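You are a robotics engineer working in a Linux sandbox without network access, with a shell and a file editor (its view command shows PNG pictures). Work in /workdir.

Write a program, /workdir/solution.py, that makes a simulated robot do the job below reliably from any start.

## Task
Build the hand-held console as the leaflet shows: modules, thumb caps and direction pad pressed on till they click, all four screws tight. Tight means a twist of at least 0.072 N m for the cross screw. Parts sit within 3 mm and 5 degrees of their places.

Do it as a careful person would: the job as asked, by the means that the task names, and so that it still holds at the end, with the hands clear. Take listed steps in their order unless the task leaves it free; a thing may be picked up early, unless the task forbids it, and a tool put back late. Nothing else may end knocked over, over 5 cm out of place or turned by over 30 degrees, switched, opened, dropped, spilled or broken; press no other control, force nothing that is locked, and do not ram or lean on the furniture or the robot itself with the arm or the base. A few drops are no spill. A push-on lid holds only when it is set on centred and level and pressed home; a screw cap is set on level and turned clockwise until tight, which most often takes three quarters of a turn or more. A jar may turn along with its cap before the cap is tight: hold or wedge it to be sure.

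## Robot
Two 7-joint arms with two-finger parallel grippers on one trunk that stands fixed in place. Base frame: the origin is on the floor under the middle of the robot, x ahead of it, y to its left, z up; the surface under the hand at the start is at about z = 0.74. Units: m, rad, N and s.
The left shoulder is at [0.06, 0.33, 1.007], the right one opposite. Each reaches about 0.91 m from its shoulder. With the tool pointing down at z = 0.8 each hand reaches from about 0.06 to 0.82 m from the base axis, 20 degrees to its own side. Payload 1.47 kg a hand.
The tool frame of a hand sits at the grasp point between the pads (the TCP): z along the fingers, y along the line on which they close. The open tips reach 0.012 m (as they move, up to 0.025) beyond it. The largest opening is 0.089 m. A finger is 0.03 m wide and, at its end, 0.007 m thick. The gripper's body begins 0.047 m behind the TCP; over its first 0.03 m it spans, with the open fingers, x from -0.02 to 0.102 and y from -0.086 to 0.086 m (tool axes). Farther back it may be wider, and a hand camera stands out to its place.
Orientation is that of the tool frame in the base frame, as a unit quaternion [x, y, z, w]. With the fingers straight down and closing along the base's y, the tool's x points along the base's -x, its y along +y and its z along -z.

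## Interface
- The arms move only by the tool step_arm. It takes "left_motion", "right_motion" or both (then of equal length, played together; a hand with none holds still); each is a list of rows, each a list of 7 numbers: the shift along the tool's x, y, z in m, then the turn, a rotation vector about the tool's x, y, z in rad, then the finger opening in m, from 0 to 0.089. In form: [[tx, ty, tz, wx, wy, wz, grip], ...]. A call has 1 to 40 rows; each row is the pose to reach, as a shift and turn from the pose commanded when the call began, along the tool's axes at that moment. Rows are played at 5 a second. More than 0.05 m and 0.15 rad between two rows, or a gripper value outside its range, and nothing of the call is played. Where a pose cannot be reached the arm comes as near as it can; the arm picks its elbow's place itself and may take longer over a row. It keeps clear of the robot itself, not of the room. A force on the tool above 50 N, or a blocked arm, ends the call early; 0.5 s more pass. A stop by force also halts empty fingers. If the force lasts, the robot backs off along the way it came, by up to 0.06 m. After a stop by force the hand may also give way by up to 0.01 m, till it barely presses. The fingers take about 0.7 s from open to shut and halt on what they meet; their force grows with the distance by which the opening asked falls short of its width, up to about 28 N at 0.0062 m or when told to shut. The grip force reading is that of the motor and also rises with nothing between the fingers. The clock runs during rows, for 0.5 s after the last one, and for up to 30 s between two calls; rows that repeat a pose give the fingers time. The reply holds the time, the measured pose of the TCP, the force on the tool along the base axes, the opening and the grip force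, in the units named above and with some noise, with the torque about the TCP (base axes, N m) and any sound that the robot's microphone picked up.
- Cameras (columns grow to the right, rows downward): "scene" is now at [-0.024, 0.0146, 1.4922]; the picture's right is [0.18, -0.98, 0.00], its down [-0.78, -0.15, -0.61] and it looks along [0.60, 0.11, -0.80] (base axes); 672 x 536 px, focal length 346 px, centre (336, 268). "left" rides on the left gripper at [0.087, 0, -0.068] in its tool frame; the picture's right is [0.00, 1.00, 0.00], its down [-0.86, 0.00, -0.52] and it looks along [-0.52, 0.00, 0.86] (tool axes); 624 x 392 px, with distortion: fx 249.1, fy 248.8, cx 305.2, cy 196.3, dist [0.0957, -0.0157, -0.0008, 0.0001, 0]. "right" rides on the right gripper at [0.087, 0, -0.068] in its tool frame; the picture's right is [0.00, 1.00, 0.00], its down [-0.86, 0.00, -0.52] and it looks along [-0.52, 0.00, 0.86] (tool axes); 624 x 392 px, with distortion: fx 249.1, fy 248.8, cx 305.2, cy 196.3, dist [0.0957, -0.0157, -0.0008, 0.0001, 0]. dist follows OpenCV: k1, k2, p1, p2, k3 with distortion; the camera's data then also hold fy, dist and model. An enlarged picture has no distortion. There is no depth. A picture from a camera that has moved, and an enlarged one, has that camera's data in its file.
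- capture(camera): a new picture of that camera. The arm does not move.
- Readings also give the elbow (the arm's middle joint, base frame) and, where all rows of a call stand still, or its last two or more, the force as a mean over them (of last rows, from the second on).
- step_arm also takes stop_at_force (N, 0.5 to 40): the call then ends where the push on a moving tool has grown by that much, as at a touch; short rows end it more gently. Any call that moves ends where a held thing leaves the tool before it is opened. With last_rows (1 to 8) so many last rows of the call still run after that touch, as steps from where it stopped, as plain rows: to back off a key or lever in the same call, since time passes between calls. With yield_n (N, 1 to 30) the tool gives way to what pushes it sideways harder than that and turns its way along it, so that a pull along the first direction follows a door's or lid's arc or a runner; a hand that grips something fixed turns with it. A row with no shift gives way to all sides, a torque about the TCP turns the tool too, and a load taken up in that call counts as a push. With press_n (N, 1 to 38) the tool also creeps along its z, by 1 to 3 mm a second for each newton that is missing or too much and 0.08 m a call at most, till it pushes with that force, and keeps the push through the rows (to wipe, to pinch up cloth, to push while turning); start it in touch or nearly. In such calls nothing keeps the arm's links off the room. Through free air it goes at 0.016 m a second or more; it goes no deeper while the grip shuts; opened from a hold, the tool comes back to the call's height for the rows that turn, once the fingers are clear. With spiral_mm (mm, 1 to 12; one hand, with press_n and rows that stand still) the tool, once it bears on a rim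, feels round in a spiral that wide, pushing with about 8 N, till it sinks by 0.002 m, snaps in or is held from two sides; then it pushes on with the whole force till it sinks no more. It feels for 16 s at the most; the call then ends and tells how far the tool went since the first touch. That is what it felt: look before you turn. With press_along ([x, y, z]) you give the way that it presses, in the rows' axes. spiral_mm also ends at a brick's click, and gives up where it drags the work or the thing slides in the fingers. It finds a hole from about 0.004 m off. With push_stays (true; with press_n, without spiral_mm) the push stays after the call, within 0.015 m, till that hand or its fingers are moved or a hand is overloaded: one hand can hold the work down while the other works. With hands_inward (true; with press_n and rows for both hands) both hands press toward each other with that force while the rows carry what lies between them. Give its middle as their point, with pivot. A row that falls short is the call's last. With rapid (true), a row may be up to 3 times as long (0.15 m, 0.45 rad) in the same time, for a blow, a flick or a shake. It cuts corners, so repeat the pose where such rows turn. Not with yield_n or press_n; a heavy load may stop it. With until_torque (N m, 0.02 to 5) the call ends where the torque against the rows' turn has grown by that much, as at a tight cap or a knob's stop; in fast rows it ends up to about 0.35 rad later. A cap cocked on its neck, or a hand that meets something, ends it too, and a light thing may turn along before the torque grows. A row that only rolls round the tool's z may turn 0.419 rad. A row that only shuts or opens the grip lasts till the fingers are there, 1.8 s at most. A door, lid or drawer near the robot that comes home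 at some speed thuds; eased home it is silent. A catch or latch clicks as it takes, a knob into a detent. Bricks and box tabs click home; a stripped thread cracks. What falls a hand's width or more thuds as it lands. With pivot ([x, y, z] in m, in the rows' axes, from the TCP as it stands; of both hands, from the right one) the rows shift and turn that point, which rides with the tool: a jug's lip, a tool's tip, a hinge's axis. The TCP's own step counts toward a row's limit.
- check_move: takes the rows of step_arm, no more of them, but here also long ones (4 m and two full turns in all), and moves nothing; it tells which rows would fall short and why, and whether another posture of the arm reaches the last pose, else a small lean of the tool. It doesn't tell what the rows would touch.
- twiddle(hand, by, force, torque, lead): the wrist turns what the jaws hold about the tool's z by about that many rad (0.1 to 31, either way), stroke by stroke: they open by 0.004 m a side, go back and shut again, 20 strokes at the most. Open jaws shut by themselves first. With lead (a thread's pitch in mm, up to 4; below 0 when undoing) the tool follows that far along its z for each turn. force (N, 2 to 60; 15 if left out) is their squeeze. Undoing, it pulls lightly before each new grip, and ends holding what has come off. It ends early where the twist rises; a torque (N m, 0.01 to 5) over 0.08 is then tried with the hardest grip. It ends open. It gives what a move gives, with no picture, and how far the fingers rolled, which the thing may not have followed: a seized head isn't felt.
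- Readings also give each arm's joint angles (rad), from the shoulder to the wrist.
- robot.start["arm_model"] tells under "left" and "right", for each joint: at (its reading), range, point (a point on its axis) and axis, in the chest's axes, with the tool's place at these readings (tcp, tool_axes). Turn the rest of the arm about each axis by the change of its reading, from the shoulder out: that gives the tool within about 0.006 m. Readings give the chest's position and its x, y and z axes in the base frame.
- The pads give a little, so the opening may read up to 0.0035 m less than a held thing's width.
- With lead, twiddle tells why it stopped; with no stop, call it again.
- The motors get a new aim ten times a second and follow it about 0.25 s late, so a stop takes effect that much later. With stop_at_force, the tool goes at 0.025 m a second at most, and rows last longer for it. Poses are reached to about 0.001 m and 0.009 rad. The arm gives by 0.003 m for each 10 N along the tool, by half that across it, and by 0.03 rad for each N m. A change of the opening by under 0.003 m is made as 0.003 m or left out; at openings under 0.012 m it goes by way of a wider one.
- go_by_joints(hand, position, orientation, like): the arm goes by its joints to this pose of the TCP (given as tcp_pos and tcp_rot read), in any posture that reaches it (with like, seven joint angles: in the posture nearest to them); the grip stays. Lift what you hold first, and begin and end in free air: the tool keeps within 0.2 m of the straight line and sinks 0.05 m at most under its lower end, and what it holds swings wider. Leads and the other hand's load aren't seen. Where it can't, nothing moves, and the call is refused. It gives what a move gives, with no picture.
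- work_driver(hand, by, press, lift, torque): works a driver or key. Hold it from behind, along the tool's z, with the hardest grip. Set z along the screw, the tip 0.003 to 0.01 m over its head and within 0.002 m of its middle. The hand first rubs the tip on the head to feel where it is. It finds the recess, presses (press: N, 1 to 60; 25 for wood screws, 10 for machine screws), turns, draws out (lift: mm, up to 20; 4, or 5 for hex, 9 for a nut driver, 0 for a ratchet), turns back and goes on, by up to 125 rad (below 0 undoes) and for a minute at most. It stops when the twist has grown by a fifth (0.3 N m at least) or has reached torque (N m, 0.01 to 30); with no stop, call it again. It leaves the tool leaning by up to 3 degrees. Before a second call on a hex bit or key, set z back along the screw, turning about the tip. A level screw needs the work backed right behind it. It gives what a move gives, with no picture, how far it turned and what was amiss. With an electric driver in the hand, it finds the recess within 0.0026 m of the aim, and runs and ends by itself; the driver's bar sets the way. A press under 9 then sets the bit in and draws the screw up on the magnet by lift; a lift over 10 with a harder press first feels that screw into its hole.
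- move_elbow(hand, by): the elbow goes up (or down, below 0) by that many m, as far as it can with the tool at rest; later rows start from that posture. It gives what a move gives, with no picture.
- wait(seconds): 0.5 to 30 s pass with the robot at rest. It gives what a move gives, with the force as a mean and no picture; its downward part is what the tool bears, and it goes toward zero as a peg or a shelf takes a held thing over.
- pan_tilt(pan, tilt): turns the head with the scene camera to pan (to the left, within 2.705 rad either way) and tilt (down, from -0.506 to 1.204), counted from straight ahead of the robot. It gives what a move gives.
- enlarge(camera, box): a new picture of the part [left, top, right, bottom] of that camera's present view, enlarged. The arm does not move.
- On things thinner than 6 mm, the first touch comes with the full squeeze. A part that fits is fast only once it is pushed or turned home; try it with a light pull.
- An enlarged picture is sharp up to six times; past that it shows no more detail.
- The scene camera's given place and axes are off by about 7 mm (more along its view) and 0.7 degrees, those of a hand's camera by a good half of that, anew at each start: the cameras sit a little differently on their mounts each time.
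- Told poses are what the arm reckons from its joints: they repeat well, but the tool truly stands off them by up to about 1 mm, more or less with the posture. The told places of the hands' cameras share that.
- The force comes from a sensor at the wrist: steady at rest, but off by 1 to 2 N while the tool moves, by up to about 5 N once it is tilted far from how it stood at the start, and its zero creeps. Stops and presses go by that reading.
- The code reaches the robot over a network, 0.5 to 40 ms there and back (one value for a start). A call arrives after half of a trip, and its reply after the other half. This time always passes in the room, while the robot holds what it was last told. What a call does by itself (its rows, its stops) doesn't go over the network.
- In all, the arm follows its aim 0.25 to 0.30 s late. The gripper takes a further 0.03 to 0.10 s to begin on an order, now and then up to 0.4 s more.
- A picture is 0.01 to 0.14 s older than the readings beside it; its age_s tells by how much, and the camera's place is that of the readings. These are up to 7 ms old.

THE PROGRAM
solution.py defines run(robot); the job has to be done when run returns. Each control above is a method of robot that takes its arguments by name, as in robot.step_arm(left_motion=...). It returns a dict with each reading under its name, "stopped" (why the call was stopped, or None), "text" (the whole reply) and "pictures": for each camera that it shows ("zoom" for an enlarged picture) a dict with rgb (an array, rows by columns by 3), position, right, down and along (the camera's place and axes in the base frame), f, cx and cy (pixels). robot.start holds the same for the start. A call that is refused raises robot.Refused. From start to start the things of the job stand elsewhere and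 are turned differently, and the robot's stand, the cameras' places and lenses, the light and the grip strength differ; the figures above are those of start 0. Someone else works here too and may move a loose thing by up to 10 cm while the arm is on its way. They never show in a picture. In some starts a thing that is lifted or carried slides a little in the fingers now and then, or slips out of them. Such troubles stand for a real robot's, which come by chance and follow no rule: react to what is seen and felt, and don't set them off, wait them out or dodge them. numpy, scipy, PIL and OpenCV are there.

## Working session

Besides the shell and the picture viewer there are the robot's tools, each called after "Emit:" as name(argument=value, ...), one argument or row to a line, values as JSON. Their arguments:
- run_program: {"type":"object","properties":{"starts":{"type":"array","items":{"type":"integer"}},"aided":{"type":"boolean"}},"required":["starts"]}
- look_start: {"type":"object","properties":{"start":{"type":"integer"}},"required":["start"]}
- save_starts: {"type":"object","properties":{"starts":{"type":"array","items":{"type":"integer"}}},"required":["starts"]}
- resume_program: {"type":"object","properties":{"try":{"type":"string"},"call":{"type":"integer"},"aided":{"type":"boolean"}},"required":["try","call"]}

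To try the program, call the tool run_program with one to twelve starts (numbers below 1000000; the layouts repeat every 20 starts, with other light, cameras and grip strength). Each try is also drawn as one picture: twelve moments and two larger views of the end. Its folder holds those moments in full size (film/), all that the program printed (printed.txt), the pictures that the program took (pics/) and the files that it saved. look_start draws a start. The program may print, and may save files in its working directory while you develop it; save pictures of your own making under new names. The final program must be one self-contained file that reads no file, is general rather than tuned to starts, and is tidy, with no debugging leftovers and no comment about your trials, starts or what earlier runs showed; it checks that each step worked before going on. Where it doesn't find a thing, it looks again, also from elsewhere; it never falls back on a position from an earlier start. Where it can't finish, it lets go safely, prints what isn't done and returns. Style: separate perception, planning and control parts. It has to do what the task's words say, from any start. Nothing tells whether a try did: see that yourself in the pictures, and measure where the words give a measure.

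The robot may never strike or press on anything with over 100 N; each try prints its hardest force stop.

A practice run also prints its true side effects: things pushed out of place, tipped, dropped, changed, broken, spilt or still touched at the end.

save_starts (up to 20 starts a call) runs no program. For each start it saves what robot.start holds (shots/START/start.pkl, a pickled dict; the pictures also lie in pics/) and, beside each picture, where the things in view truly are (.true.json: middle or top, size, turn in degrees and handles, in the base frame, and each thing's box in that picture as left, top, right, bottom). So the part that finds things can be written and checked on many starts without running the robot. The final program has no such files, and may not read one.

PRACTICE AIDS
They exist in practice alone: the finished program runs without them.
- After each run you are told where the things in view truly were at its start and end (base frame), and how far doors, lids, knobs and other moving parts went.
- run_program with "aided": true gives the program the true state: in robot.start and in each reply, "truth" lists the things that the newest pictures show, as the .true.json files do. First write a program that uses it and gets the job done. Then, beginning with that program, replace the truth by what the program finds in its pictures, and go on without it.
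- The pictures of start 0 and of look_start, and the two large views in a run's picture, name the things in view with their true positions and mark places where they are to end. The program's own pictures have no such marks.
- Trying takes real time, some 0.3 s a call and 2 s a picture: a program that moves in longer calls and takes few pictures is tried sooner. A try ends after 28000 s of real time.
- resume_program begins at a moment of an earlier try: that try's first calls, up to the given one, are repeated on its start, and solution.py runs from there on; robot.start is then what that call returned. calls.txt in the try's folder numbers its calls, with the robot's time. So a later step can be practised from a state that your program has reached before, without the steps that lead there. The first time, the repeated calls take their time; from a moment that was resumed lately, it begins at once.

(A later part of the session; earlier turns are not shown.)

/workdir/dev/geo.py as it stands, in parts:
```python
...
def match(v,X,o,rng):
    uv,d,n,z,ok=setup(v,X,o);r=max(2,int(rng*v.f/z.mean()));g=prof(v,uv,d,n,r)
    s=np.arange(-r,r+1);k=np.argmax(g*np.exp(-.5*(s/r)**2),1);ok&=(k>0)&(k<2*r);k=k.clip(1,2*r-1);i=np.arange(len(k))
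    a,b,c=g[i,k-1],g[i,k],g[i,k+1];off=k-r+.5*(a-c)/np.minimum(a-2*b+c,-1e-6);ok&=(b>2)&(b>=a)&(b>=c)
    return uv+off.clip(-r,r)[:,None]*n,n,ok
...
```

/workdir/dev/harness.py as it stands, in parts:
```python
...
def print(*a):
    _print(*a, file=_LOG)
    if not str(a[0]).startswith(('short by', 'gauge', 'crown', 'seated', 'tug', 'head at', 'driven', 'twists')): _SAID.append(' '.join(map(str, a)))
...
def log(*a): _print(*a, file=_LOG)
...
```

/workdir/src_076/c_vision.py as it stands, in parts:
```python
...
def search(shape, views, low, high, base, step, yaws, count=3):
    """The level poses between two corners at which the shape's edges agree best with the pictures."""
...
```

```bash
cd /workdir && ./ln 076_start128 1208 1420 170 | grep -v "go_b\|2x\[0 0" | cut -c1-150 | head -120
```

```text
 #1029 t1458 step l 1x[0.21 -0.07 4.44 -1.28 -2.75 -0.38 0.] p [287.4 -159.9 977.6] F [0.1 -1. -0.2] M [120. -70. 0.] w31.7 g27 
 #1030 t1459 step l 1x[0.07 0.07 7.29 -0.04 -0.71 -0.25 0.] sf5 p [286.1 -160.1 970.1] F [0.1 -1.3 -0.5] M [170. -60. 0.] w31.7 g26 
 track front shell [1031, 1032] (319.4 -34.4 755.9 yaw 94.2 tilt 0.4) q0.78 s182 moved [-0.05 -0.42 -0.02 -6.38 -3.59 -1.67]
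 blade_fit [1033] q0.92 c0.08 tip moved [0. -0.02 0.01]
 #1034 t1460 step l 2x[0.56 0.18 1.12 1.27 1.25 -0.55 0.] sf6 p [287.1 -160.6 969.2] F [-0.2 -1.1 -0.6] M [130. -110. 0.] w31.7 g26 
 #1036 t1466 step l 28x[-0.01 -0. 16.39 0. 0. 0. 0.] sf2 p [287.6 -159.9 960.] F [-0.6 -0.9 -0.5] M [110. -160. -10.] w31.7 g27 STOP19
head at 5.5
 #1037 t1467 step l 2x[0.02 0.02 -6. 0. 0. 0. 0.] p [287.1 -160.5 965.9] F [0. -1.1 -0.6] M [140. -70. 0.] w31.7 g27 
 #1038 t1470 step l 11x[0. 0. -0. 0. 0. -2339.19 0.] {'rapid': True} p [286.1 -138.8 965.5] F [-0.7 -0.8 -0.1] M [100. -180. 0.] w31.7 g27 
 #1039 t1480 step l 38x[0. 0. -0. 0. 0. 4712.39 0.] {pn7, ut0.06} p [270.9 -147. 957.4] F [-1.3 0.8 6.2] M [400. -80. 20.] w31.7 g27 
 #1040 t1484 step l 18x[0. 0. -8.7 0. 0. -4712.39 0.] {'rapid': True} p [285.6 -138.9 962.4] F [-0.5 -1.1 -0.6] M [140. -150. 0.] w31.7 g27 
 #1041 t1492 step l 38x[0. 0. -0. 0. 0. 4712.39 0.] {pn3.5, ut0.06} p [270.7 -146.6 957.] F [-0.7 -1.1 3.3] M [170. -90. 0.] w31.7 g27 
 #1042 t1496 step l 18x[0. 0. -6.6 0. 0. -4712.39 0.] {'rapid': True} p [285.2 -139.3 962.6] F [-0.8 -0.5 -0.6] M [60. -180. 0.] w31.7 g26 
 #1043 t1505 step l 38x[0. 0. -0. 0. 0. 4712.39 0.] {pn7, ut0.06} p [269.7 -149.4 950.8] F [-1.4 -2.8 6.6] M [-200. 80. -10.] w31.7 g27 
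 #1044 t1509 step l 18x[0. 0. -8.7 0. 0. -4712.39 0.] {'rapid': True} p [285.5 -139.8 954.2] F [-0.2 -1.4 -0.2] M [170. -100. -10.] w31.7 g26 
 #1045 t1518 step l 38x[0. 0. -0. 0. 0. 4712.39 0.] {pn7, ut0.06} p [270.3 -149.4 905.] F [-1.3 -3.8 6.7] M [-280. 30. -10.] w31.7 g27 
driven False -49.4 [-11.79 0.28 171.97]
 #1046 t1519 step l 5x[0. 0. -3. 0. 0. -100. 0.] {} p [270.2 -149.2 905.] F [-1. -1.9 3.6] M [-70. -80. -30.] w31.7 g27 
 #1047 t1522 step l 9x[-0.13 -0.04 -25. 0. 0. 0. 0.] p [269.8 -146.7 928.8] F [-0.6 -1.2 -1.1] M [150. -170. 0.] w31.7 g27 
setback: the screw is not driven home
> take_stock [1561s]
> clear_hands [1561s]
 #1048 t1523 step l 4x[-0.25 -0.07 -49.33 0. 0. 0. 0.] p [269.5 -146.5 977.5] F [-0.2 -1. -1.1] M [130. -120. 0.] w31.7 g26 
> find_console [1562s]
 track front shell [1056, 1057, 1058] (319.6 -20.2 754.9 yaw 92.5 tilt 0.2) q0.54 s172 moved [14.13 -1.21 -0.94 -3. 0.76 -28.76]
> look_over_bench [1570s]
> glance [1573s]
 #1062 t1537 pan_ r [-1.16 -0.34 -0.03 2.28 -0.01 1.2 0.02] {'pan': 0.1, 'tilt': 0.88} p [198.7 -680.3 1001.7] F [0.8 -0.2 0.1] M [50. 130. -10.] w54.
 head [-0.01 5.87 5.81 -11.65 2.43 3.95] 10
 track front shell [1075, 1076, 1077] (319.4 -20.1 755.1 yaw 92.5 tilt 0.2) q0.54 s167 moved [-0.75 0.01 -0.79 -1.82 -3.91 10.32]
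 #1078 t1546 step l 1x[4.48 28.06 1.48 -26.42 1.38 59.71 0.] p [294.6 31.4 974.7] F [-0.6 -0.8 -1.1] M [120. -140. 10.] w31.7 g26 
 track front shell [1079, 1080, 1081] (313.2 -20.2 756.2 yaw 96.1 tilt 0.2) q0.19 s62 moved [0.79 -26.41 0.31 -1.96 -1.82 74.23]
> tighten screw [1591s]
> take_from_behind [1591s]
> feel_plate left screw [1591s]
> hover left screw [1591s]
 track front shell [1084, 1085] (314.2 -28.3 757.1 yaw 92.3 tilt 0.1) q0.20 s48 moved [6.46 4.75 1.25 -0.35 1.49 -33.39]
setback: the console is no longer where it was
> take_stock [1595s]
> clear_hands [1595s]
> find_console [1595s]
 track front shell [1088, 1089, 1090] (319.4 -19.9 754.8 yaw 92.5 tilt 0.2) q0.55 s172 moved [14.41 -1.11 -1.07 -4.07 0.77 -28.84]
> look_over_bench [1599s]
> glance [1602s]
 #1094 t1558 pan_ r [-1.16 -0.34 -0.03 2.28 -0.01 1.2 0.02] {'pan': 0.1, 'tilt': 0.88} p [198.6 -680.3 1001.7] F [1.1 -0.2 0.3] M [50. 180. -10.] w54.
 head [-0.01 5.87 5.81 -11.65 2.43 3.95] 10
 track front shell [1107, 1108, 1109] (319.6 -20.3 755.1 yaw 92.5 tilt 0.3) q0.54 s167 moved [-0.88 -0.17 -0.78 -2.86 -4.05 10.19]
 #1110 t1568 step l 1x[3.63 26.43 1.57 -21.96 1.18 57.13 0.] p [296.9 32.8 974.9] F [0. -0.5 -0.9] M [70. -80. -10.] w31.7 g26 
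 track front shell [1111, 1112, 1113] (316.2 -20.7 756.3 yaw 94.8 tilt 0.3) q0.31 s100 moved [0.32 -26.9 0.44 -5.97 -0.2 51.74]
> tighten screw [1621s]
> take_from_behind [1621s]
> feel_plate left screw [1621s]
> hover left screw [1621s]
 track front shell [1116, 1117] (313.4 -27.9 755.8 yaw 92.5) q0.21 s50 moved [6.94 5.53 -0.03 0.65 -0.53 -28.87]
setback: the console is no longer where it was
> take_stock [1624s]
> clear_hands [1624s]
> find_console [1624s]
 track front shell [1120, 1121, 1122] (319.5 -20.2 754.9 yaw 92.5 tilt 0.2) q0.51 s162 moved [14.13 -1.12 -0.95 -3.05 -1.12 -28.48]
> look_over_bench [1629s]
> glance [1632s]
 #1126 t1581 pan_ r [-1.16 -0.34 -0.03 2.28 -0.01 1.2 0.02] {'pan': 0.1, 'tilt': 0.88} p [198.7 -680.3 1001.7] F [0.7 -0.3 0.5] M [60. 140. -20.] w54.
 head [-0.01 5.87 5.81 -11.65 2.43 3.95] 10
 track front shell [1139, 1140, 1141] (319.6 -20.3 754.9 yaw 92.5 tilt 0.3) q0.54 s165 moved [-0.91 -0.24 -0.97 -2.29 -3.92 10.13]
 #1142 t1590 step l 1x[3.03 27.74 1.55 -25.62 1.72 63.25 0.] p [294.6 32.1 975.2] F [0.5 -0.7 -1.2] M [80. -30. -30.] w31.7 g26 
 track front shell [1143, 1144, 1145] (312.5 -21.2 756.3 yaw 97.0 tilt 0.2) q0.25 s81 moved [-0.16 -25.65 0.47 -2.9 -1.42 89.87]
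> tighten screw [1652s]
> take_from_behind [1652s]
> feel_plate left screw [1652s]
> hover left screw [1652s]
 track front shell [1148, 1149] (325.1 -27.5 756.1 yaw 92.6 tilt 0.1) q0.20 s46 moved [6.51 -6.19 0.2 2.05 -0.41 -27.74]
setback: the console is no longer where it was
> take_stock [1656s]
> clear_hands [1656s]
> find_console [1656s]
 track front shell [1152, 1153, 1154] (319.7 -20.2 755.3 yaw 92.5 tilt 0.3) q0.57 s185 moved [14.1 -1.39 -0.55 -3.76 -2.41 -29.52]
> tighten screw [1661s]
> take_from_behind [1661s]
> feel_plate left screw [1661s]
> hover left screw [1661s]
 track front shell [1157, 1158] (320.0 -20.4 755.3 yaw 92.2 tilt 0.4) q0.76 s161 moved [-0.13 -0.3 0.02 -5.74 -3.12 -4.35]
 blade_fit [1159] q0.93 c0.08 tip moved [0.18 -0.61 0.1]
 #1160 t1602 step l 1x[-0.44 -0.78 8.28 1.64 0.41 -0.68 0.] p [285. -129.4 978.8] F [-0.4 -0.9 -1.1] M [120. -160. 0.] w31.7 g26 
 #1161 t1603 step l 1x[0.11 0.37 3.8 1.02 0.05 -0.79 0.] sf5 p [283.9 -130.4 975.8] F [-0.5 -1. -0.1] M [110. -170. 0.] w31.7 g26 
 track front shell [1162, 1163] (319.9 -20.0 755.1 yaw 92.3 tilt 0.4) q0.81 s160 moved [0.39 0.16 -0.26 -6.42 -3.7 0.47]
 blade_fit [1164] q0.86 c0.07 tip moved [0.02 0.18 0.02]
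 #1165 t1604 step l 2x[-0.18 0.31 1.95 0.81 0.49 2.45 0.] sf6 p [284.2 -130.1 973.4] F [-0.4 -0.7 -1.] M [80. -150. 10.] w31.7 g26 
 #1167 t1614 step l 40x[0.01 -0. 23.53 0. 0. 0. 0.] sf2 p [284.4 -129.8 948.7] F [-0.3 -0.9 -1.] M [120. -140. 10.] w31.7 g26 
 #1168 t1616 step l 11x[-0. 0.14 6.28 0. 0.22 0.77 0.] sf2 p [284.7 -130.2 946.2] F [-0.4 -1. 0.1] M [130. -150. 10.] w31.7 g27 STOP9
 #1169 t1618 step l 6x[-0.02 0. -17. 0. 0. 0. 0.] p [284.3 -129.7 963.2] F [-0.2 -0.8 -1.1] M [90. -130. 10.] w31.7 g26 
> hover left screw [1676s]
 #1170 t1619 step l 1x[-0.01 0. -7.02 0. 0. 0. 0.] p [284.3 -129.4 970.5] F [-0.2 -0.9 -1.3] M [120. -130. 0.] w31.7 g26 
 #1171 t1620 step l 1x[13.26 6.91 -3.86 0.03 1.36 16.25 0.] p [283.8 -145.3 974.2] F [-0.2 -0.8 -1.1] M [90. -130. 10.] w31.7 g26 
 track front shell [1172, 1173] (320.7 -20.1 755.1 yaw 91.8 tilt 0.8) q0.65 s145 moved [-0.12 -0.86 0.05 -13.64 -1.87 -8.43]
 blade_fit [1174] q0.94 c0.09 tip moved [3.63 -0.1 0.02]
 #1175 t1621 step l 1x[-4.04 -0.52 3.48 -0.17 -0.21 -1.94 0.] p [281.9 -141.2 970.9] F [-0.2 -0.8 -1.2] M [90. -130. 10.] w31.7 g26 
 #1176 t1622 step l 1x[0.03 -0.18 8.11 0.03 0.25 -1.19 0.] sf5 p [283.2 -141.3 962.4] F [-0.3 -0.9 -0.9] M [120. -140. 10.] w31.7 g26 
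 track front shell [1177, 1178] (319.3 -20.4 755.9 yaw 92.6 tilt 0.4) q0.70 s153 moved [-0.31 1.43 0.8 2.09 -7.25 13.59]
 blade_fit [1179] q0.96 c0.10 tip moved [0.3 0.01 -0.01]
 #1180 t1623 step l 2x[0.79 -0.15 2.15 -0.94 -1.75 -1.63 0.] sf6 p [283. -141.2 960.2] F [-0.2 -1. -1.] M [130. -120. 0.] w31.7 g26 
 #1182 t1629 step l 28x[-0. 0. 16.45 0. 0. 0. 0.] sf2 p [283. -141.3 950.4] F [-0.3 -0.6 -0.1] M [230. -90. 10.] w31.7 g26 STOP20
head at 4.8
 #1183 t1630 step l 3x[-0.01 0. -6. 0. 0. 0. 0.] p [282.9 -141.5 956.5] F [-0.6 -0.9 -1.4] M [100. -190. 0.] w31.7 g26 
 #1184 t1633 step l 11x[0. 0. -0. 0. 0. -2347.19 0.] {'rapid': True} p [279.9 -127.1 955.9] F [0.1 -1.2 -1.2] M [160. -70. 10.] w31.4 g26 
 #1185 t1643 step l 38x[0. 0. -0. 0. 0. 4712.39 0.] {pn7, ut0.06} p [271.1 -135.5 900.4] F [-0.7 -2.6 7.3] M [-130. -80. 30.] w31.4 g26 
driven False -45.2 [-7.7 0.82 163.54]
 #1186 t1644 step l 5x[0. 0. -3. 0. 0. -100. 0.] {} p [270.7 -134. 900.5] F [-0.3 -2.9 2.6] M [-110. -110. 10.] w31.4 g26 
 #1187 t1647 step l 9x[-0.22 -0.33 -25. 0. 0. 0. 0.] p [270.8 -133.2 923.5] F [-0.1 -1.1 -0.9] M [140. -120. 0.] w31.4 g26 
setback: the screw is not driven home
> take_stock [1708s]
> clear_hands [1708s]
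 #1188 t1648 step l 4x[-0.17 -0.17 -45.98 0. 0. 0. 0.] p [270.5 -134. 969.6] F [-0.2 -0.7 -1.] M [90. -130. 0.] w31.4 g26 
> find_console [1709s]
 track front shell [1191, 1192, 1193] (320.4 -7.2 755.3 yaw 90.1 tilt 0.3) q0.57 s177 moved [13.16 -1.7 -0.61 -3.98 -2.09 -43.16]
> tighten screw [1714s]
> take_from_behind [1714s]
> feel_plate left screw [1714s]
> hover left screw [1714s]
 track front shell [1196, 1197] (321.2 -7.5 755.2 yaw 89.8 tilt 0.5) q0.76 s155 moved [-0.27 -0.74 -0.09 -7.84 -3.03 -5.47]
 blade_fit [1198] q0.95 c0.09 tip moved [7.01 0.8 0.17]
```

```bash
cd /workdir && cat > /tmp/t4.py <<'E'
import re,glob,collections,numpy as np
good=[];n=0
for run in sorted(glob.glob('/workdir/runs/07[136]_start1*')):
    L=open(run+'/log.txt').read().split('\n'); zs=None
    for l in L:
        if l.startswith('head at'): zs=[];h=float(l.split()[2]); ws=[]
        elif zs is not None and ('until_torque' in l or "'rapid'" in l):
            if 'until_torque' in l: zs.append(float(re.search(r' p \[([^\]]*)\]',l).group(1).split()[2]))
            ws.append(float(re.search(r' w(\S+) g',l).group(1)))
        elif l.startswith('driven ') and 'anew' not in l and zs is not None:
            d=np.diff(zs); ok=l.split()[1]=='True'; end=float(l.split()[2]); n+=1
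            if not ok or (len(d) and d.min()<-2.4) or abs(end-1)>1.6 or np.ptp(ws)>.25: print(run[-3:],ok,'head',h,'end',end,np.round(d,1),'w',ws[0],ws[-1])
            else: good+=list(d)
            zs=None
print(n,np.percentile(good,[0,1,10,50,90,99,100]))
E
python3 /tmp/t4.py
```

```text
101 True head 7.2 end 1.1 [-0.4 -0.7 -0.4 -0.9 -0.4 -0.7 -3.1] w 33.8 33.8
102 True head 6.8 end 1.4 [-0.6 -0.2 -0.5 -0.5 -0.4 -0.9 -0.5 -0.2] w 33.2 32.4
103 True head 6.6 end 0.9 [-0.7 -0.4 -0.4 -0.3 -0.5 -0.5 -0.7 -0.5 -0.1] w 33.8 33.5
103 True head 6.3 end 1.2 [-0.1 -0.4 -0.5 -0.6 -0.1 -0.7 -0.7 -0.2 -0.3] w 33.5 33.1
103 True head 6.8 end 1.5 [-0.6 -0.3 -0.5 -0.2 -0.2 -0.2 -0.7 -0.1 -0.6 -0.2] w 33.1 32.0
104 False head 5.9 end 6.9 [-0.4 -0.7  3.6] w 32.0 32.0
104 False head 3.8 end 3.4 [-0.6  1.7] w 32.0 32.0
104 False head 7.0 end 4.0 [-0.6 -0.4 -0.8 -0.6 -0.3  1.3] w 32.0 32.0
105 True head 6.5 end 0.4 [-0.5 -0.4 -0.7 -0.7 -0.8 -0.5 -0.3] w 33.7 33.2
105 True head 7.0 end 0.8 [-0.6 -0.4 -0.8 -0.6 -0.6 -0.7 -0.3] w 32.5 32.0
105 True head 5.7 end 0.2 [-0.5 -0.7 -0.6 -0.7 -0.3 -0.9 -0.2] w 32.0 31.6
105 False head 6.9 end -4.1 [-0.5 -0.8 -7.7 -0.3  0.  -0.1] w 31.6 31.6
106 True head 6.7 end 1.2 [-3.5 -0.3 -0.6 -0.6 -0.9 -0.6 -0.4] w 34.0 34.0
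107 False head 5.9 end 2.7 [-1.  -0.4 -0.5 -0.7 -0.6  1.2] w 33.6 33.2
107 True head 6.0 end 4.0 [-0.8 -0.5 -0.6 -0.4 -0.7 -0.6  3.3] w 33.2 33.2
108 True head 8.3 end 0.8 [-3.4 -0.4 -0.8 -0.6 -0.6 -0.6 -0.6] w 34.0 34.0
108 True head 8.1 end 1.5 [-3.4 -0.6 -0.4 -0.2 -0.4 -0.7 -0.8 -0.1] w 34.0 33.5
108 True head 7.6 end 0.9 [-0.6 -0.6 -0.4 -0.7 -0.6 -0.5 -0.3] w 33.5 32.8
108 False head 7.3 end 9.5 [-0.5 -0.3  4.8] w 32.5 32.0
108 True head 4.0 end 4.4 [-0.4 -0.8 -0.5  3.9] w 32.0 32.0
108 True head 2.1 end 3.7 [] w 32.0 32.0
110 True head 7.2 end 0.4 [-0.6 -0.4 -0.6 -0.8 -0.5 -0.5 -0.3] w 33.7 33.2
111 True head 7.3 end 0.8 [-0.3 -0.7 -0.7 -0.7 -0.4 -0.6 -0.3] w 33.6 33.2
111 True head 7.1 end 1.1 [-3.5 -0.3 -1.  -0.4 -0.4 -0.8 -0.6  0.2] w 33.2 33.2
111 True head 6.8 end 0.7 [-0.6 -0.5 -0.7 -0.6 -0.6 -0.7 -0.3] w 33.2 32.8
112 True head 6.3 end 0.7 [-0.5 -0.5 -0.1 -0.5 -0.4 -0.5 -0.6 -0.6 -0.5] w 33.7 33.2
112 True head 7.3 end 1.6 [-0.3 -0.6 -0.4 -0.2 -0.7 -0.7 -0.2 -0.5 -0.6] w 33.2 32.8
114 True head 7.4 end 1.6 [-0.4 -0.5 -0.7 -0.5 -0.3 -1.  -0.4] w 33.6 33.3
114 True head 7.2 end 0.5 [-3.3 -0.6 -0.5 -0.5 -0.7 -0.5 -0.7  0. ] w 33.3 33.3
115 True head 6.5 end 0.9 [-0.6 -0.6 -0.7 -0.7 -0.6 -0.7 -0.2] w 33.6 33.3
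117 True head 6.6 end -0.8 [-0.6 -0.3 -0.8 -0.6 -0.5 -2.8 -0.1] w 33.6 33.2
117 True head 6.2 end -4.9 [-3.7 -0.6 -0.5 -0.6 -0.8 -3.3 -2.9] w 33.2 32.8
117 True head 6.7 end -1.3 [-0.8 -0.6 -0.5 -0.8 -0.5 -0.7 -1.7] w 32.8 32.8
117 True head 6.7 end -1.0 [-0.6 -0.4 -0.6 -0.3 -0.3 -0.6 -0.4 -1.9 -0.9] w 32.8 32.8
118 True head 8.2 end 0.9 [-0.3 -0.4 -0.3 -0.5 -0.5 -0.1 -0.8 -0.4 -0.4] w 33.6 33.1
119 False head 7.1 end 9.3 [-0.8  4.6] w 33.6 33.2
119 False head 4.3 end 3.8 [-0.7 -0.8 -0.6  3.1] w 33.2 33.2
120 False head 6.6 end 6.1 [-0.2  1.6] w 32.7 31.6
120 False head 4.4 end 5.6 [-0.7  3.6] w 32.1 32.1
120 False head 6.7 end 7.2 [2.3] w 32.1 32.1
120 False head 5.9 end 7.1 [-0.4 -0.8  4.2] w 32.1 32.1
120 False head 7.2 end 9.0 [-0.5 -0.7 -0.4 -0.6  5.5] w 32.1 32.1
120 False head 6.4 end 3.5 [-0.8 -0.4 -0.7 -0.6 -0.4  1.3] w 32.1 32.1
121 True head 7.0 end 1.3 [-0.5 -0.7 -0.6 -0.6 -0.4 -0.7 -0.5] w 33.6 33.2
122 True head 7.6 end 1.0 [-0.3 -0.9 -0.4 -0.7 -0.7 -0.4 -0.6] w 33.5 33.2
124 True head 6.4 end 0.3 [-0.5 -0.8 -0.5 -0.8 -0.4 -0.7 -0.3] w 33.6 33.3
124 True head 7.0 end 0.8 [-0.3 -1.2 -2.8 -0.6 -0.6 -0.4 -0.6 -0.7] w 33.3 33.3
127 True head 6.3 end 0.7 [-0.7 -0.7 -0.4  0.3 -1.4 -0.6 -0.4] w 33.7 33.2
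127 False head 6.2 end 6.1 [-0.7 -0.6 -0.4 -0.3 -0.7  1.6] w 33.2 33.2
128 True head 6.6 end 0.7 [-0.6 -0.6 -0.6 -0.7 -0.7 -0.3 -0.6] w 33.3 32.7
128 True head 6.4 end 0.5 [-0.4 -0.6 -0.7 -0.3 -0.5 -1.  -0.2] w 32.7 32.0
128 False head 6.9 end -47.4 [ -4.3  -3.7  -1.5 -42.9] w 32.0 31.7
128 False head 5.5 end -49.4 [ -0.4  -6.2 -45.8] w 31.7 31.7
128 False head 4.8 end -45.2 [] w 31.4 31.4
129 True head 7.3 end 1.1 [-3.5 -0.5 -0.6 -0.6 -0.5 -0.4 -0.7 -0.3] w 33.3 33.3
130 True head 6.3 end 0.2 [-3.8 -0.5 -0.5 -0.8 -0.6 -0.6 -0.5] w 33.3 33.3
130 True head 6.4 end 0.8 [-3.7 -0.2 -0.7 -0.2 -0.9 -0.5 -0.9] w 33.3 33.3
131 True head 6.8 end 0.8 [-0.5 -0.7 -0.6 -0.5 -0.6 -1.  -0.3] w 33.7 33.3
131 True head 6.5 end -0.1 [-0.6 -0.8 -0.7 -0.5 -0.6 -0.8  0. ] w 33.3 32.7
132 True head 6.6 end 0.9 [-0.5 -0.3 -0.3 -0.4 -0.8  0.  -0.4 -0.5 -0.6 -0.3] w 33.5 33.2
132 False head 5.6 end 8.0 [-0.4 -0.5 -0.1 -0.2 -0.3 -0.2 -0.4 -0.2 -0.2 -0.2 -0.4] w 33.2 33.2
132 False head 3.0 end 0.0 [-0.6 -0.9 -0.2  0.1  0. ] w 33.2 33.2
134 True head 8.2 end 0.7 [-0.4 -0.4 -0.4 -0.6 -0.3 -0.4 -0.5 -0.5 -0.8 -0.2] w 33.4 33.1
134 True head 6.7 end 0.2 [-3.3 -0.5 -0.2 -0.3 -0.8 -0.7 -0.6 -0.2 -0.4] w 33.1 33.1
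134 True head 6.3 end 0.9 [-0.5 -0.3 -0.4 -0.5 -0.4 -0.3 -0.6 -0.6 -0.6  0. ] w 33.1 32.7
163 [-2.3  -1.15 -0.8  -0.5  -0.3   0.2   0.7 ]
```

```bash
cd /workdir && for k in "thumb cap" "direction pad"; do echo "== $k"; for r in runs/07[136]_start1*; do ./sm $(basename $r) 60 | grep "T [0-9]* $k" | sed 's/[0-9]*:T [0-9]* [a-z ]*;//; s/;ck [0-9]*//; s/;seat.*//; s/sb //g; s/[0-9]*:crown \(.....\)[0-9]*/c\1/g; s/[0-9]*:*tug [-0-9.]*/t/g' | cut -c1-70 | tr '\n' '|'; done; echo; done; ./ln 076_start130 520 536 170;  ./ln 076_start134 1484 1497 170; ./ln 076_start135 975 990 170
```

```text
== thumb cap
5.24;0.94|1.92|2.19;c1.791|1.86|1.79|2.19|1.91|1.83|1.78|2.31|5.17;1.07|1.31|1.68|1.27|1.74|1.92|2.7|1.85|0.94|3.74|1.65|2.07|1.34|0.96|1.83|5.63;5.73;t;5.87;5.37;3.97;c0.239|1.33|1.55|3.23;c2.466|1.45|4.92;0.82|1.57|3.47;c1.179|2.29|2.91|1.48|1.65|0.83|3.33;c1.353|1.7|2.22|2.98;c1.597|1.83|3.12;c1.104|2.42|2.44|1.27|1.84|5.4;5.4;t;4.17;4.17;t;4.39;4.39;t;4.21;4.21;t;4.3;4.3;t;4.66;4.56;t;15|2.66;c0.516|1.89|1.55|1.4|1.5|1.9|1.45|1.66|1.75|1.68|1.66|2.03|1.73|1.92|1.19|2.74|1495:!the console is no longer where it was;2.33|5.82;1.02|1.61|
== direction pad
0.57;c0.309|0.85|0.88|-0.08|0.5|0.55;c-1.07|1292:!the direction pad is no longer where it was;-0.13|1491:!the direction pad slipped out of the fingers;1.47|0.06|4.06;0.56|0.43|0.49|0.08|0.65;c-0.81|0.05|3.24;c-1.37|0.49;c-1.29|-0.54|0.5|0.39|0.22|0.44|0.45|0.2|0.35|0.91;c-0.91|0.51|0.71|0.7;c-2.04|3.82;1.72|0.83|0.06|0.6;c-0.56|0.73;c-1.22|
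 #428 t477 step l 5x[0 50.] p [685.1 265.5 777.2] F [-0.3 0. 0.3] M [-10. -50. 0.] w58.0 g22 
 #429 t478 step l 3x[0.03 0. -6. 0. 0. 0. 50.] sf8 p [685.1 265.5 782.9] F [-0.1 -0.2 -0.7] M [20. -20. -10.] w58.0 g23 
> note_taken screen (685.9 264.0 754.7 yaw 113.4 tilt 0.3) [498s]
 #430 t480 step l 4x[0.25 -0.01 -45.82 0. 0. 0. 50.] p [684.9 265.5 829.2] F [-0.1 0.1 -0.6] M [-20. -40. -20.] w58.0 g23 
> offer left screen (0.0 4.0 31.5 yaw -0.0) [499s]
 #431 t482 go_b l [0.31 0.18 0.04 2.25 -0. 0.71 0.55] p [494.2 172.3 829.] F [-0.1 -0.2 -0.3] M [30. -40. 0.] w58.0 g22 
 #432 t484 go_b l [0.78 -0.14 0.02 2.65 0.01 0.64 -0.78] p [304.5 77.9 828.7] F [-0.2 -0.6 -0.6] M [80. -70. 0.] w58.0 g22 
 #433 t485 step l 2x[0 50.] p [304.5 78.1 828.7] F [-0.2 -0.3 -0.4] M [30. -50. -10.] w58.0 g22 
 held_fit screen [434, 435] (305.1 78.0 805.9 yaw -90.2 tilt 0.6) q0.99 s133 moved [-0.2 -0.08 0.32 -4.79 -3.62 1.09]
 track main board [436, 437] (308.9 17.1 750.2 yaw -89.8 tilt 0.3) q0.58 s69 moved [-0.61 3.86 0.12 -2.94 -3.98 7.96]
 #438 t487 step l 3x[60.43 -4.03 -0.39 3.09 9.74 -8.4 50.] p [307.8 17. 829.2] F [-0.2 -0.2 -0.4] M [20. -40. -10.] w58.0 g23 
 #439 t489 step l 3x[-0.46 -0.09 27.6 -1.68 -0.88 -1.16 50.] sf5 p [308.3 18.3 801.1] F [-0.3 -0.3 -0.1] M [30. -70. 0.] w58.0 g23 
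 held_fit screen [440, 441] (309.0 17.7 778.3 yaw -90.0 tilt 0.5) q0.97 s132 moved [0.01 -0. -0.04 -0.82 0.66 -0.71]
 settle_fit main board [436, 437, 442, 443] (309.0 17.1 750.3 yaw -90.2 tilt 0.3) q0.41 s48 moved [0.01 0.04 0.01 -0.05 -0.25 -6.68]
setback: the console is no longer where it was
> take_stock [510s]
> clear_hands [510s]
 #1264 t1862 step r 5x[-1.11 0.15 -61.51 0. 0. 0. 11.] p [645.1 -361.8 843.1] F [0.1 0.3 0.6] M [-10. 0. -20.] w18.6 g20 
> offer right thumb cap (86.0 23.0 36.0 yaw 150.0) [1900s]
 #1265 t1864 go_b r [0.2 0.04 0.04 2.37 -0. 0.74 -0.18] p [473.3 -228.6 848.9] F [0. 0.1 0.8] M [20. 20. -10.] w18.6 g21 
 #1266 t1865 go_b r [0.77 -0.27 0.01 2.68 0. 0.73 -0.08] p [300.8 -94.7 853.5] F [0.1 0.2 0.8] M [20. 10. -20.] w18.6 g21 
 #1267 t1866 step r 2x[0 11.] p [300.9 -95.6 853.5] F [0. 0.2 0.7] M [0. 10. -20.] w18.6 g20 
 held_fit thumb cap [1268] (299.8 -96.7 816.6 yaw 48.6 tilt 1.0) q0.83 s28 moved [-0.82 0.28 0.23 1.82 17.35 -0.03]
 track front shell [1269, 1270] (334.2 38.3 755.2 yaw -101.7 tilt 0.4) q0.60 s89 moved [-0.2 0.07 -0.4 6.2 -4.25 -1.5]
 #1271 t1868 step r 3x[61.01 -0.93 10.49 -10.31 -19.2 3.85 11.] p [340.9 -49.2 842.7] F [0. 0.2 0.7] M [10. -10. -20.] w18.6 g20 
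 #1272 t1869 step r 2x[0.32 -0.42 14.26 0.76 -0.15 -0.14 11.] sf5 p [340.8 -49.2 828.7] F [0.1 0.2 0.7] M [20. 30. -10.] w18.6 g20 
 held_fit thumb cap [1273] (339.6 -50.8 791.6 yaw 48.3 tilt 0.8) q0.87 s30 moved [-0.08 -0.06 -0.01 -1.31 4.59 0.02]
 settle_fit front shell [1269, 1270, 1274, 1275] (334.2 38.3 754.9 yaw -101.7 tilt 0.7) q0.42 s131 moved [-0.03 -0.05 -0.38 5.23 0.31 -0.52]
setback: the console is no longer where it was
> take_stock [1907s]
> clear_hands [1907s]
 #829 t904 step r 2x[0 0.] p [400.7 73.4 953.2] F [-0.1 0.4 -0.7] M [-10. 10. -40.] w28.4 g27 
 held_fit screwdriver [830, 831, 832] (400.3 77.5 921.0 yaw 90.1 tilt 36.1) q0.75 s143 moved [0.82 0.11 -0.08 -0.11 -2.41 -2.19]
> pass_over right left (400.3 70.9 930.1 yaw 89.8 tilt 50.2) (0.0 0.0 74.5 yaw 0.0 tilt 180.0) [833s]
 #833 t906 go_b l [-0.78 -0.67 -0.01 2.49 0.4 1.48 0.53] p [301.5 442.3 1021.9] F [-0.1 -0.9 -0.9] M [90. -50. 40.] w88.9 g0 
 #834 t907 go_b l [-0.16 -0.41 -0. 2.41 0.88 1.42 1.14] p [401. 204.7 1042.1] F [0.4 -0.8 -1.] M [-10. 30. -50.] w88.9 g0 
 #835 t908 step l 2x[0 60.] p [400.7 205.5 1042.] F [0.4 -1.1 -0.8] M [40. 40. -40.] w60.1 g0 
 #836 t909 step l 2x[0 60.] p [400.7 205.4 1042.] F [0.4 -1.1 -0.7] M [40. 40. -30.] w60.1 g0 
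 #837 t910 step l 1x[0.15 -0.06 -0.32 -1.61 -0.34 0.27 60.] p [400.7 205.4 1042.] F [0.6 -1.1 -0.7] M [40. 60. -60.] w60.1 g0 
 blade_fit [838, 839] q0.72 c-0.04 tip moved [0.13 -0.11 0.]
 #840 t912 step l 4x[0.92 -0.21 39.89 -1.47 0.14 0.29 60.] p [400.2 175.3 1015.7] F [1. -1.3 -0.8] M [40. 90. -110.] w60.1 g0 
 blade_fit [841, 842, 843] q0.34 c0.52 tip moved [1.32 -2.61 0.]
 #844 t913 step l 2x[0 60.] p [400.4 175.6 1016.1] F [1. -1.2 -0.9] M [40. 90. -110.] w60.1 g0 
 #845 t915 step l 10x[-0. 0. -90. 0. 0. 0. 60.] p [399.8 245.1 1073.2] F [1. -1.1 -1.1] M [10. 90. -90.] w60.1 g0 
setback: the screwdriver is not where the other hand holds it out
> take_stock [843s]
> clear_hands [843s]
```

```bash
cd /workdir && cat > /tmp/t5.py <<'E'
import re,glob,collections,numpy as np
D=collections.defaultdict(list)
for run in sorted(glob.glob('/workdir/runs/07[136]_start1*')):
    if run.endswith('133'): continue
    ctx=''
    for l in open(run+'/log.txt'):
        if l.startswith('> '):
            w=l.split()[1]
            if w in ('offer','hover','pick','lower','find_console','calibrate','put_down','pass_over','inspect','look_round','recheck_seat','install','take_from_behind','take_by_the_neck'): ctx=w
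        m=re.match(r'\s+(track|settle_fit|held_fit|seated_fit|blade_fit|fit) ([a-z ]*?) ?\[([^\]]*)\].* q(\d\.\d+)',l)
        if m: D[(ctx,m.group(1),m.group(2))].append((float(m.group(4)),run[-3:]))
for k in sorted(D):
    v=sorted(D[k])
    if v[0][0]<0.62: print(k,len(v),'med %.2f'%v[len(v)//2][0],' '.join('%.2f/%s'%x for x in v[:7] if x[0]<.62))
E
python3 /tmp/t5.py
```

```text
('find_console', 'track', 'back shell') 29 med 0.93 0.37/108 0.41/108 0.48/108
('find_console', 'track', 'front shell') 125 med 0.49 0.11/135 0.16/108 0.17/108 0.18/107 0.19/128 0.20/108 0.22/135
('hover', 'blade_fit', '') 676 med 0.90 0.51/107 0.59/107 0.61/107
('hover', 'track', 'front shell') 655 med 0.87 0.20/128 0.20/128 0.21/128 0.49/102
('lower', 'track', 'front shell') 242 med 0.85 0.57/135
('lower', 'track', 'main board') 104 med 0.77 0.56/112 0.57/123 0.58/117 0.58/130 0.59/119 0.61/100 0.61/107
('offer', 'held_fit', 'screw') 457 med 0.83 0.37/117
('offer', 'settle_fit', 'back shell') 178 med 0.85 0.57/102
('offer', 'settle_fit', 'front shell') 262 med 0.90 0.42/134
('offer', 'settle_fit', 'main board') 107 med 0.88 0.41/130
('offer', 'track', 'front shell') 262 med 0.94 0.60/134
('offer', 'track', 'main board') 109 med 0.92 0.58/130 0.61/122
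('pass_over', 'blade_fit', '') 72 med 0.78 0.34/135 0.49/119 0.52/110 0.56/104 0.58/108 0.58/115 0.59/107
('pass_over', 'fit', 'screwdriver') 70 med 0.65 0.54/107 0.55/107 0.56/123 0.56/123 0.57/101 0.57/106 0.57/127
('pick', 'held_fit', 'screwdriver') 70 med 0.75 0.60/125 0.61/107
('pick', 'settle_fit', 'amplifier module') 78 med 0.95 0.01/121 0.61/121
('pick', 'settle_fit', 'direction pad') 76 med 0.96 0.14/106 0.52/106
('pick', 'settle_fit', 'processor module') 74 med 0.98 0.07/110
('pick', 'settle_fit', 'screw') 358 med 0.96 0.15/115 0.25/117 0.26/117 0.28/117 0.36/117 0.41/117 0.42/117
('pick', 'settle_fit', 'screwdriver') 80 med 0.68 0.56/114 0.56/119 0.57/105 0.58/127 0.59/101 0.59/105 0.59/113
('pick', 'settle_fit', 'speaker') 150 med 0.95 0.11/129 0.53/129
('pick', 'settle_fit', 'thumb cap') 140 med 0.84 0.58/134
('pick', 'track', 'front shell') 39 med 0.98 0.15/134
('pick', 'track', 'processor module') 38 med 0.97 0.00/126
('pick', 'track', 'screw') 176 med 0.90 0.52/117 0.55/117 0.58/117 0.60/116 0.60/117 0.60/117
('put_down', 'held_fit', 'screw') 25 med 0.72 0.22/100 0.42/108 0.51/117 0.55/112 0.55/126 0.56/129
('recheck_seat', 'seated_fit', 'front shell') 1 med 0.23 0.23/108
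('recheck_seat', 'seated_fit', 'main board') 1 med 0.21 0.21/120
```

```bash
cd /workdir && python3 dev/fv.py 076_start128 1056 1057 1058 1008; for r in runs/07[136]_start1*; do awk -v r=${r: -3} '/^> find_console/{f=1;next} /^> (tighten|install|put_back)/{if(f)print "";f=0} f&&/track (front|back)/{match($0,/q[0-9.]+/); printf "%s:%s%s ", r, substr($2,1,1), substr($0,RSTART+1,4)}' $r/log.txt; done | grep . | tr '\n' '|'; grep -n "def edge_matches" -B32 -A32 src/c_vision.py | sed -n 1,90p
```

```text
102:b0.94 |102:b0.93 |103:b0.93 |104:b0.94 |104:b0.92 |104:b0.91 |104:b0.93 |104:b0.95 |104:b0.94 |104:f0.77 |104:f0.79 |104:f0.80 |105:b0.91 |105:b0.94 |105:b0.93 |105:f0.84 |105:f0.87 |106:f0.75 |107:b0.90 |107:f0.51 107:f0.53 107:f0.18 |107:f0.51 107:f0.52 107:f0.23 |107:f0.72 |108:b0.48 108:b0.41 108:b0.37 |108:f0.86 |108:f0.52 108:f0.53 108:f0.20 |108:f0.52 108:f0.51 108:f0.17 |108:f0.48 108:f0.50 108:f0.16 |110:b0.93 |114:f0.87 |115:f0.72 |116:f0.85 |116:f0.80 |116:f0.81 |117:f0.82 |117:f0.84 |117:f0.82 |117:f0.84 |117:f0.84 |117:f0.83 |117:f0.71 |117:f0.83 |117:f0.80 |118:f0.38 118:f0.40 118:f0.47 |118:f0.39 118:f0.37 118:f0.37 |118:f0.38 118:f0.38 118:f0.35 |118:f0.39 118:f0.40 118:f0.37 |118:f0.40 118:f0.38 118:f0.48 |118:f0.37 118:f0.36 118:f0.49 |118:f0.40 118:f0.37 118:f0.47 |118:f0.38 118:f0.38 118:f0.47 |118:f0.38 118:f0.39 118:f0.34 |118:f0.40 118:f0.38 118:f0.47 |118:f0.38 118:f0.38 118:f0.29 |118:f0.39 118:f0.38 118:f0.47 |118:f0.37 118:f0.38 118:f0.36 |118:f0.38 118:f0.38 118:f0.48 |118:f0.39 118:f0.38 118:f0.35 |118:f0.38 118:f0.36 118:f0.49 |118:f0.38 118:f0.38 118:f0.46 119:b0.79 |119:b0.94 |119:b0.93 |119:b0.93 |119:f0.78 |119:f0.78 |119:f0.70 |119:f0.68 |120:b0.67 |120:f0.72 |120:f0.71 |120:f0.71 |120:f0.71 |120:f0.74 |120:f0.74 |121:b0.93 |124:b0.89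 |125:f0.83 |126:b0.92 |126:f0.78 |127:b0.92 |127:f0.75 |128:f0.58 |128:f0.54 128:f0.54 128:f0.19 |128:f0.55 128:f0.54 128:f0.31 |128:f0.51 128:f0.54 128:f0.25 |128:f0.57 |128:f0.57 |129:b0.91 |130:b0.76 |131:f0.83 |131:f0.80 |132:f0.54 132:f0.54 132:f0.58 |132:f0.51 132:f0.51 132:f0.34 |133:b0.94 |133:b0.94 |133:b0.94 |133:b0.94 |133:b0.94 |133:b0.93 |133:b0.93 |133:b0.94 |134:b0.95 |134:f0.77 |135:f0.26 135:f0.22 135:f0.11 |194-    if len(shape.shields):
195-        visible &= ~hidden(points, UP, shape.shields, pose)
196-    doubled = np.exp(2j * np.arctan2(tangents[:, 1], tangents[:, 0]))
197-    along = (doubled * np.conj(doubled @ (shape.weights * visible))).real > 0
198-    for group, count in ((along, 30), (~along, 18)):
199-        weights = np.cumsum(shape.weights * (visible & group))
200-        chosen = np.searchsorted(weights, (np.arange(count) + 0.5) / count * weights[-1])
201-        yield points[chosen], tangents[chosen], weights[-1]
202-
203-
204-def search_tumbled(shape, looks, places, floor, height, most_tilt):
205-    """For each way in which the part may be turned, the pose that agrees best with the pictures; the best first.
206-
207-    Its middle is over a valid cell of the plan `places`, and it lies up to `height` over the floor.
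208-    """
209-    step, margin = places.step, 1.1 * shape.radius + 0.5 * shape.size[2]
210-    counts = (*places.valid.shape[::-1], int(height / (3 * step)) + 2)
211-    relief = Relief(looks, np.r_[places.low - margin, floor - 3 * step],
212-                    np.r_[places.points[-1, -1, :2] + margin, floor + height + 2 * margin + 9 * step], step)
213-    found = []
214-    for attitude in attitudes(shape, most_tilt):
215-        points, tangents, amounts = zip(*seen_from_above(shape, attitude))
216-        corner = shift(*places.low, floor - apply(attitude, shape.walls)[:, 2].min())
217-        for yaw in np.linspace(0, 2 * np.pi, int(np.pi * shape.radius / step), endpoint=False):
218-            turned = corner @ turn_z(yaw)
219-            along, across = (relief.scores(apply(turned, at), ways @ turned[:3, :3].T, counts) for at, ways in zip(points, tangents))
220-            scores = np.minimum(across + (along - across) * (amounts[0] / sum(amounts)), 2 * across + 0.1) * places.valid
221-            best = np.unravel_index(np.argmax(scores), scores.shape)
222-            found.append((scores[best] * sum(amounts) ** 0.25, shift(*best[::-1] * relief.steps) @ turned @ attitude))
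223-    return [pose for _, pose in sorted(found, key=lambda entry: -entry[0])]
224-
225-
226:def edge_matches(shape, pose, view, reach, blockers=()):
227-    """Looks across each visible edge point for the edge in the picture.
228-
229-    Returns the points, the direction in which a point's shift changes its miss, the misses, the points' weights
230-    and how clearly an edge shows at each, from 0 to 1.
231-    """
232-    points, tangents, visible = shape.edges(pose, view.eye)
233-    pixels, depth = view.project(points)
234-    visible = visible & view.inside(pixels)
235-    for solids, place in [(shape.shields, pose), *view.covers, *blockers]:
236-        if visible.any() and len(solids):
237-            visible[visible] = ~hidden(points[visible], view.eye, solids, place)
238-    if not visible.any():
239-        return np.zeros((0, 3)), np.zeros((0, 3)), np.zeros(0), np.zeros(0), np.zeros(0)
240-    points, pixels, depth = points[visible], pixels[visible], depth[visible]
241-    along = unit(view.project(points + 1e-4 * tangents[visible])[0] - pixels)
242-    across = np.c_[-along[:, 1], along[:, 0]]
243-    span = max(2, int(np.ceil(reach * view.focal / np.median(depth))))
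244-    steps = np.arange(-span - 1, span + 2)
245-    grid = (pixels[:, None, None] + steps[:, None, None] * across[:, None, None]
246-            + np.array([-2.0, 0.0, 2.0])[:, None] * along[:, None, None])
247-    strip = view.sample(grid)
248-    profile = strip.mean(axis=2)
249-    lengthwise = np.linalg.norm(strip[:, 2:-2, 2] - strip[:, 2:-2, 0], axis=2) / 4
250-    change = np.linalg.norm(profile[:, 2:] - profile[:, :-2], axis=2) / 2
251-    before, peak, after = change[:, :-2], change[:, 1:-1], change[:, 2:]
252-    floor = max(1.2, 1.8 * view.grain)
253-    crest = (peak >= before) & (peak >= after) & (lengthwise < 0.45 * peak)
254-    merit = np.sqrt(peak) * np.exp(-0.8 * (steps[2:-2] / span) ** 2) * crest
255-    best = np.arange(len(points)), np.argmax(merit, axis=1)
256-    bend = np.minimum(before[best] - 2 * peak[best] + after[best], -1e-6)
257-    offset = steps[2:-2][best[1]] + np.clip(0.5 * (before[best] - after[best]) / bend, -0.5, 0.5)
258-    clear = (merit[best] > 0) * np.clip(peak[best] / floor - 1, 0, 1)
```

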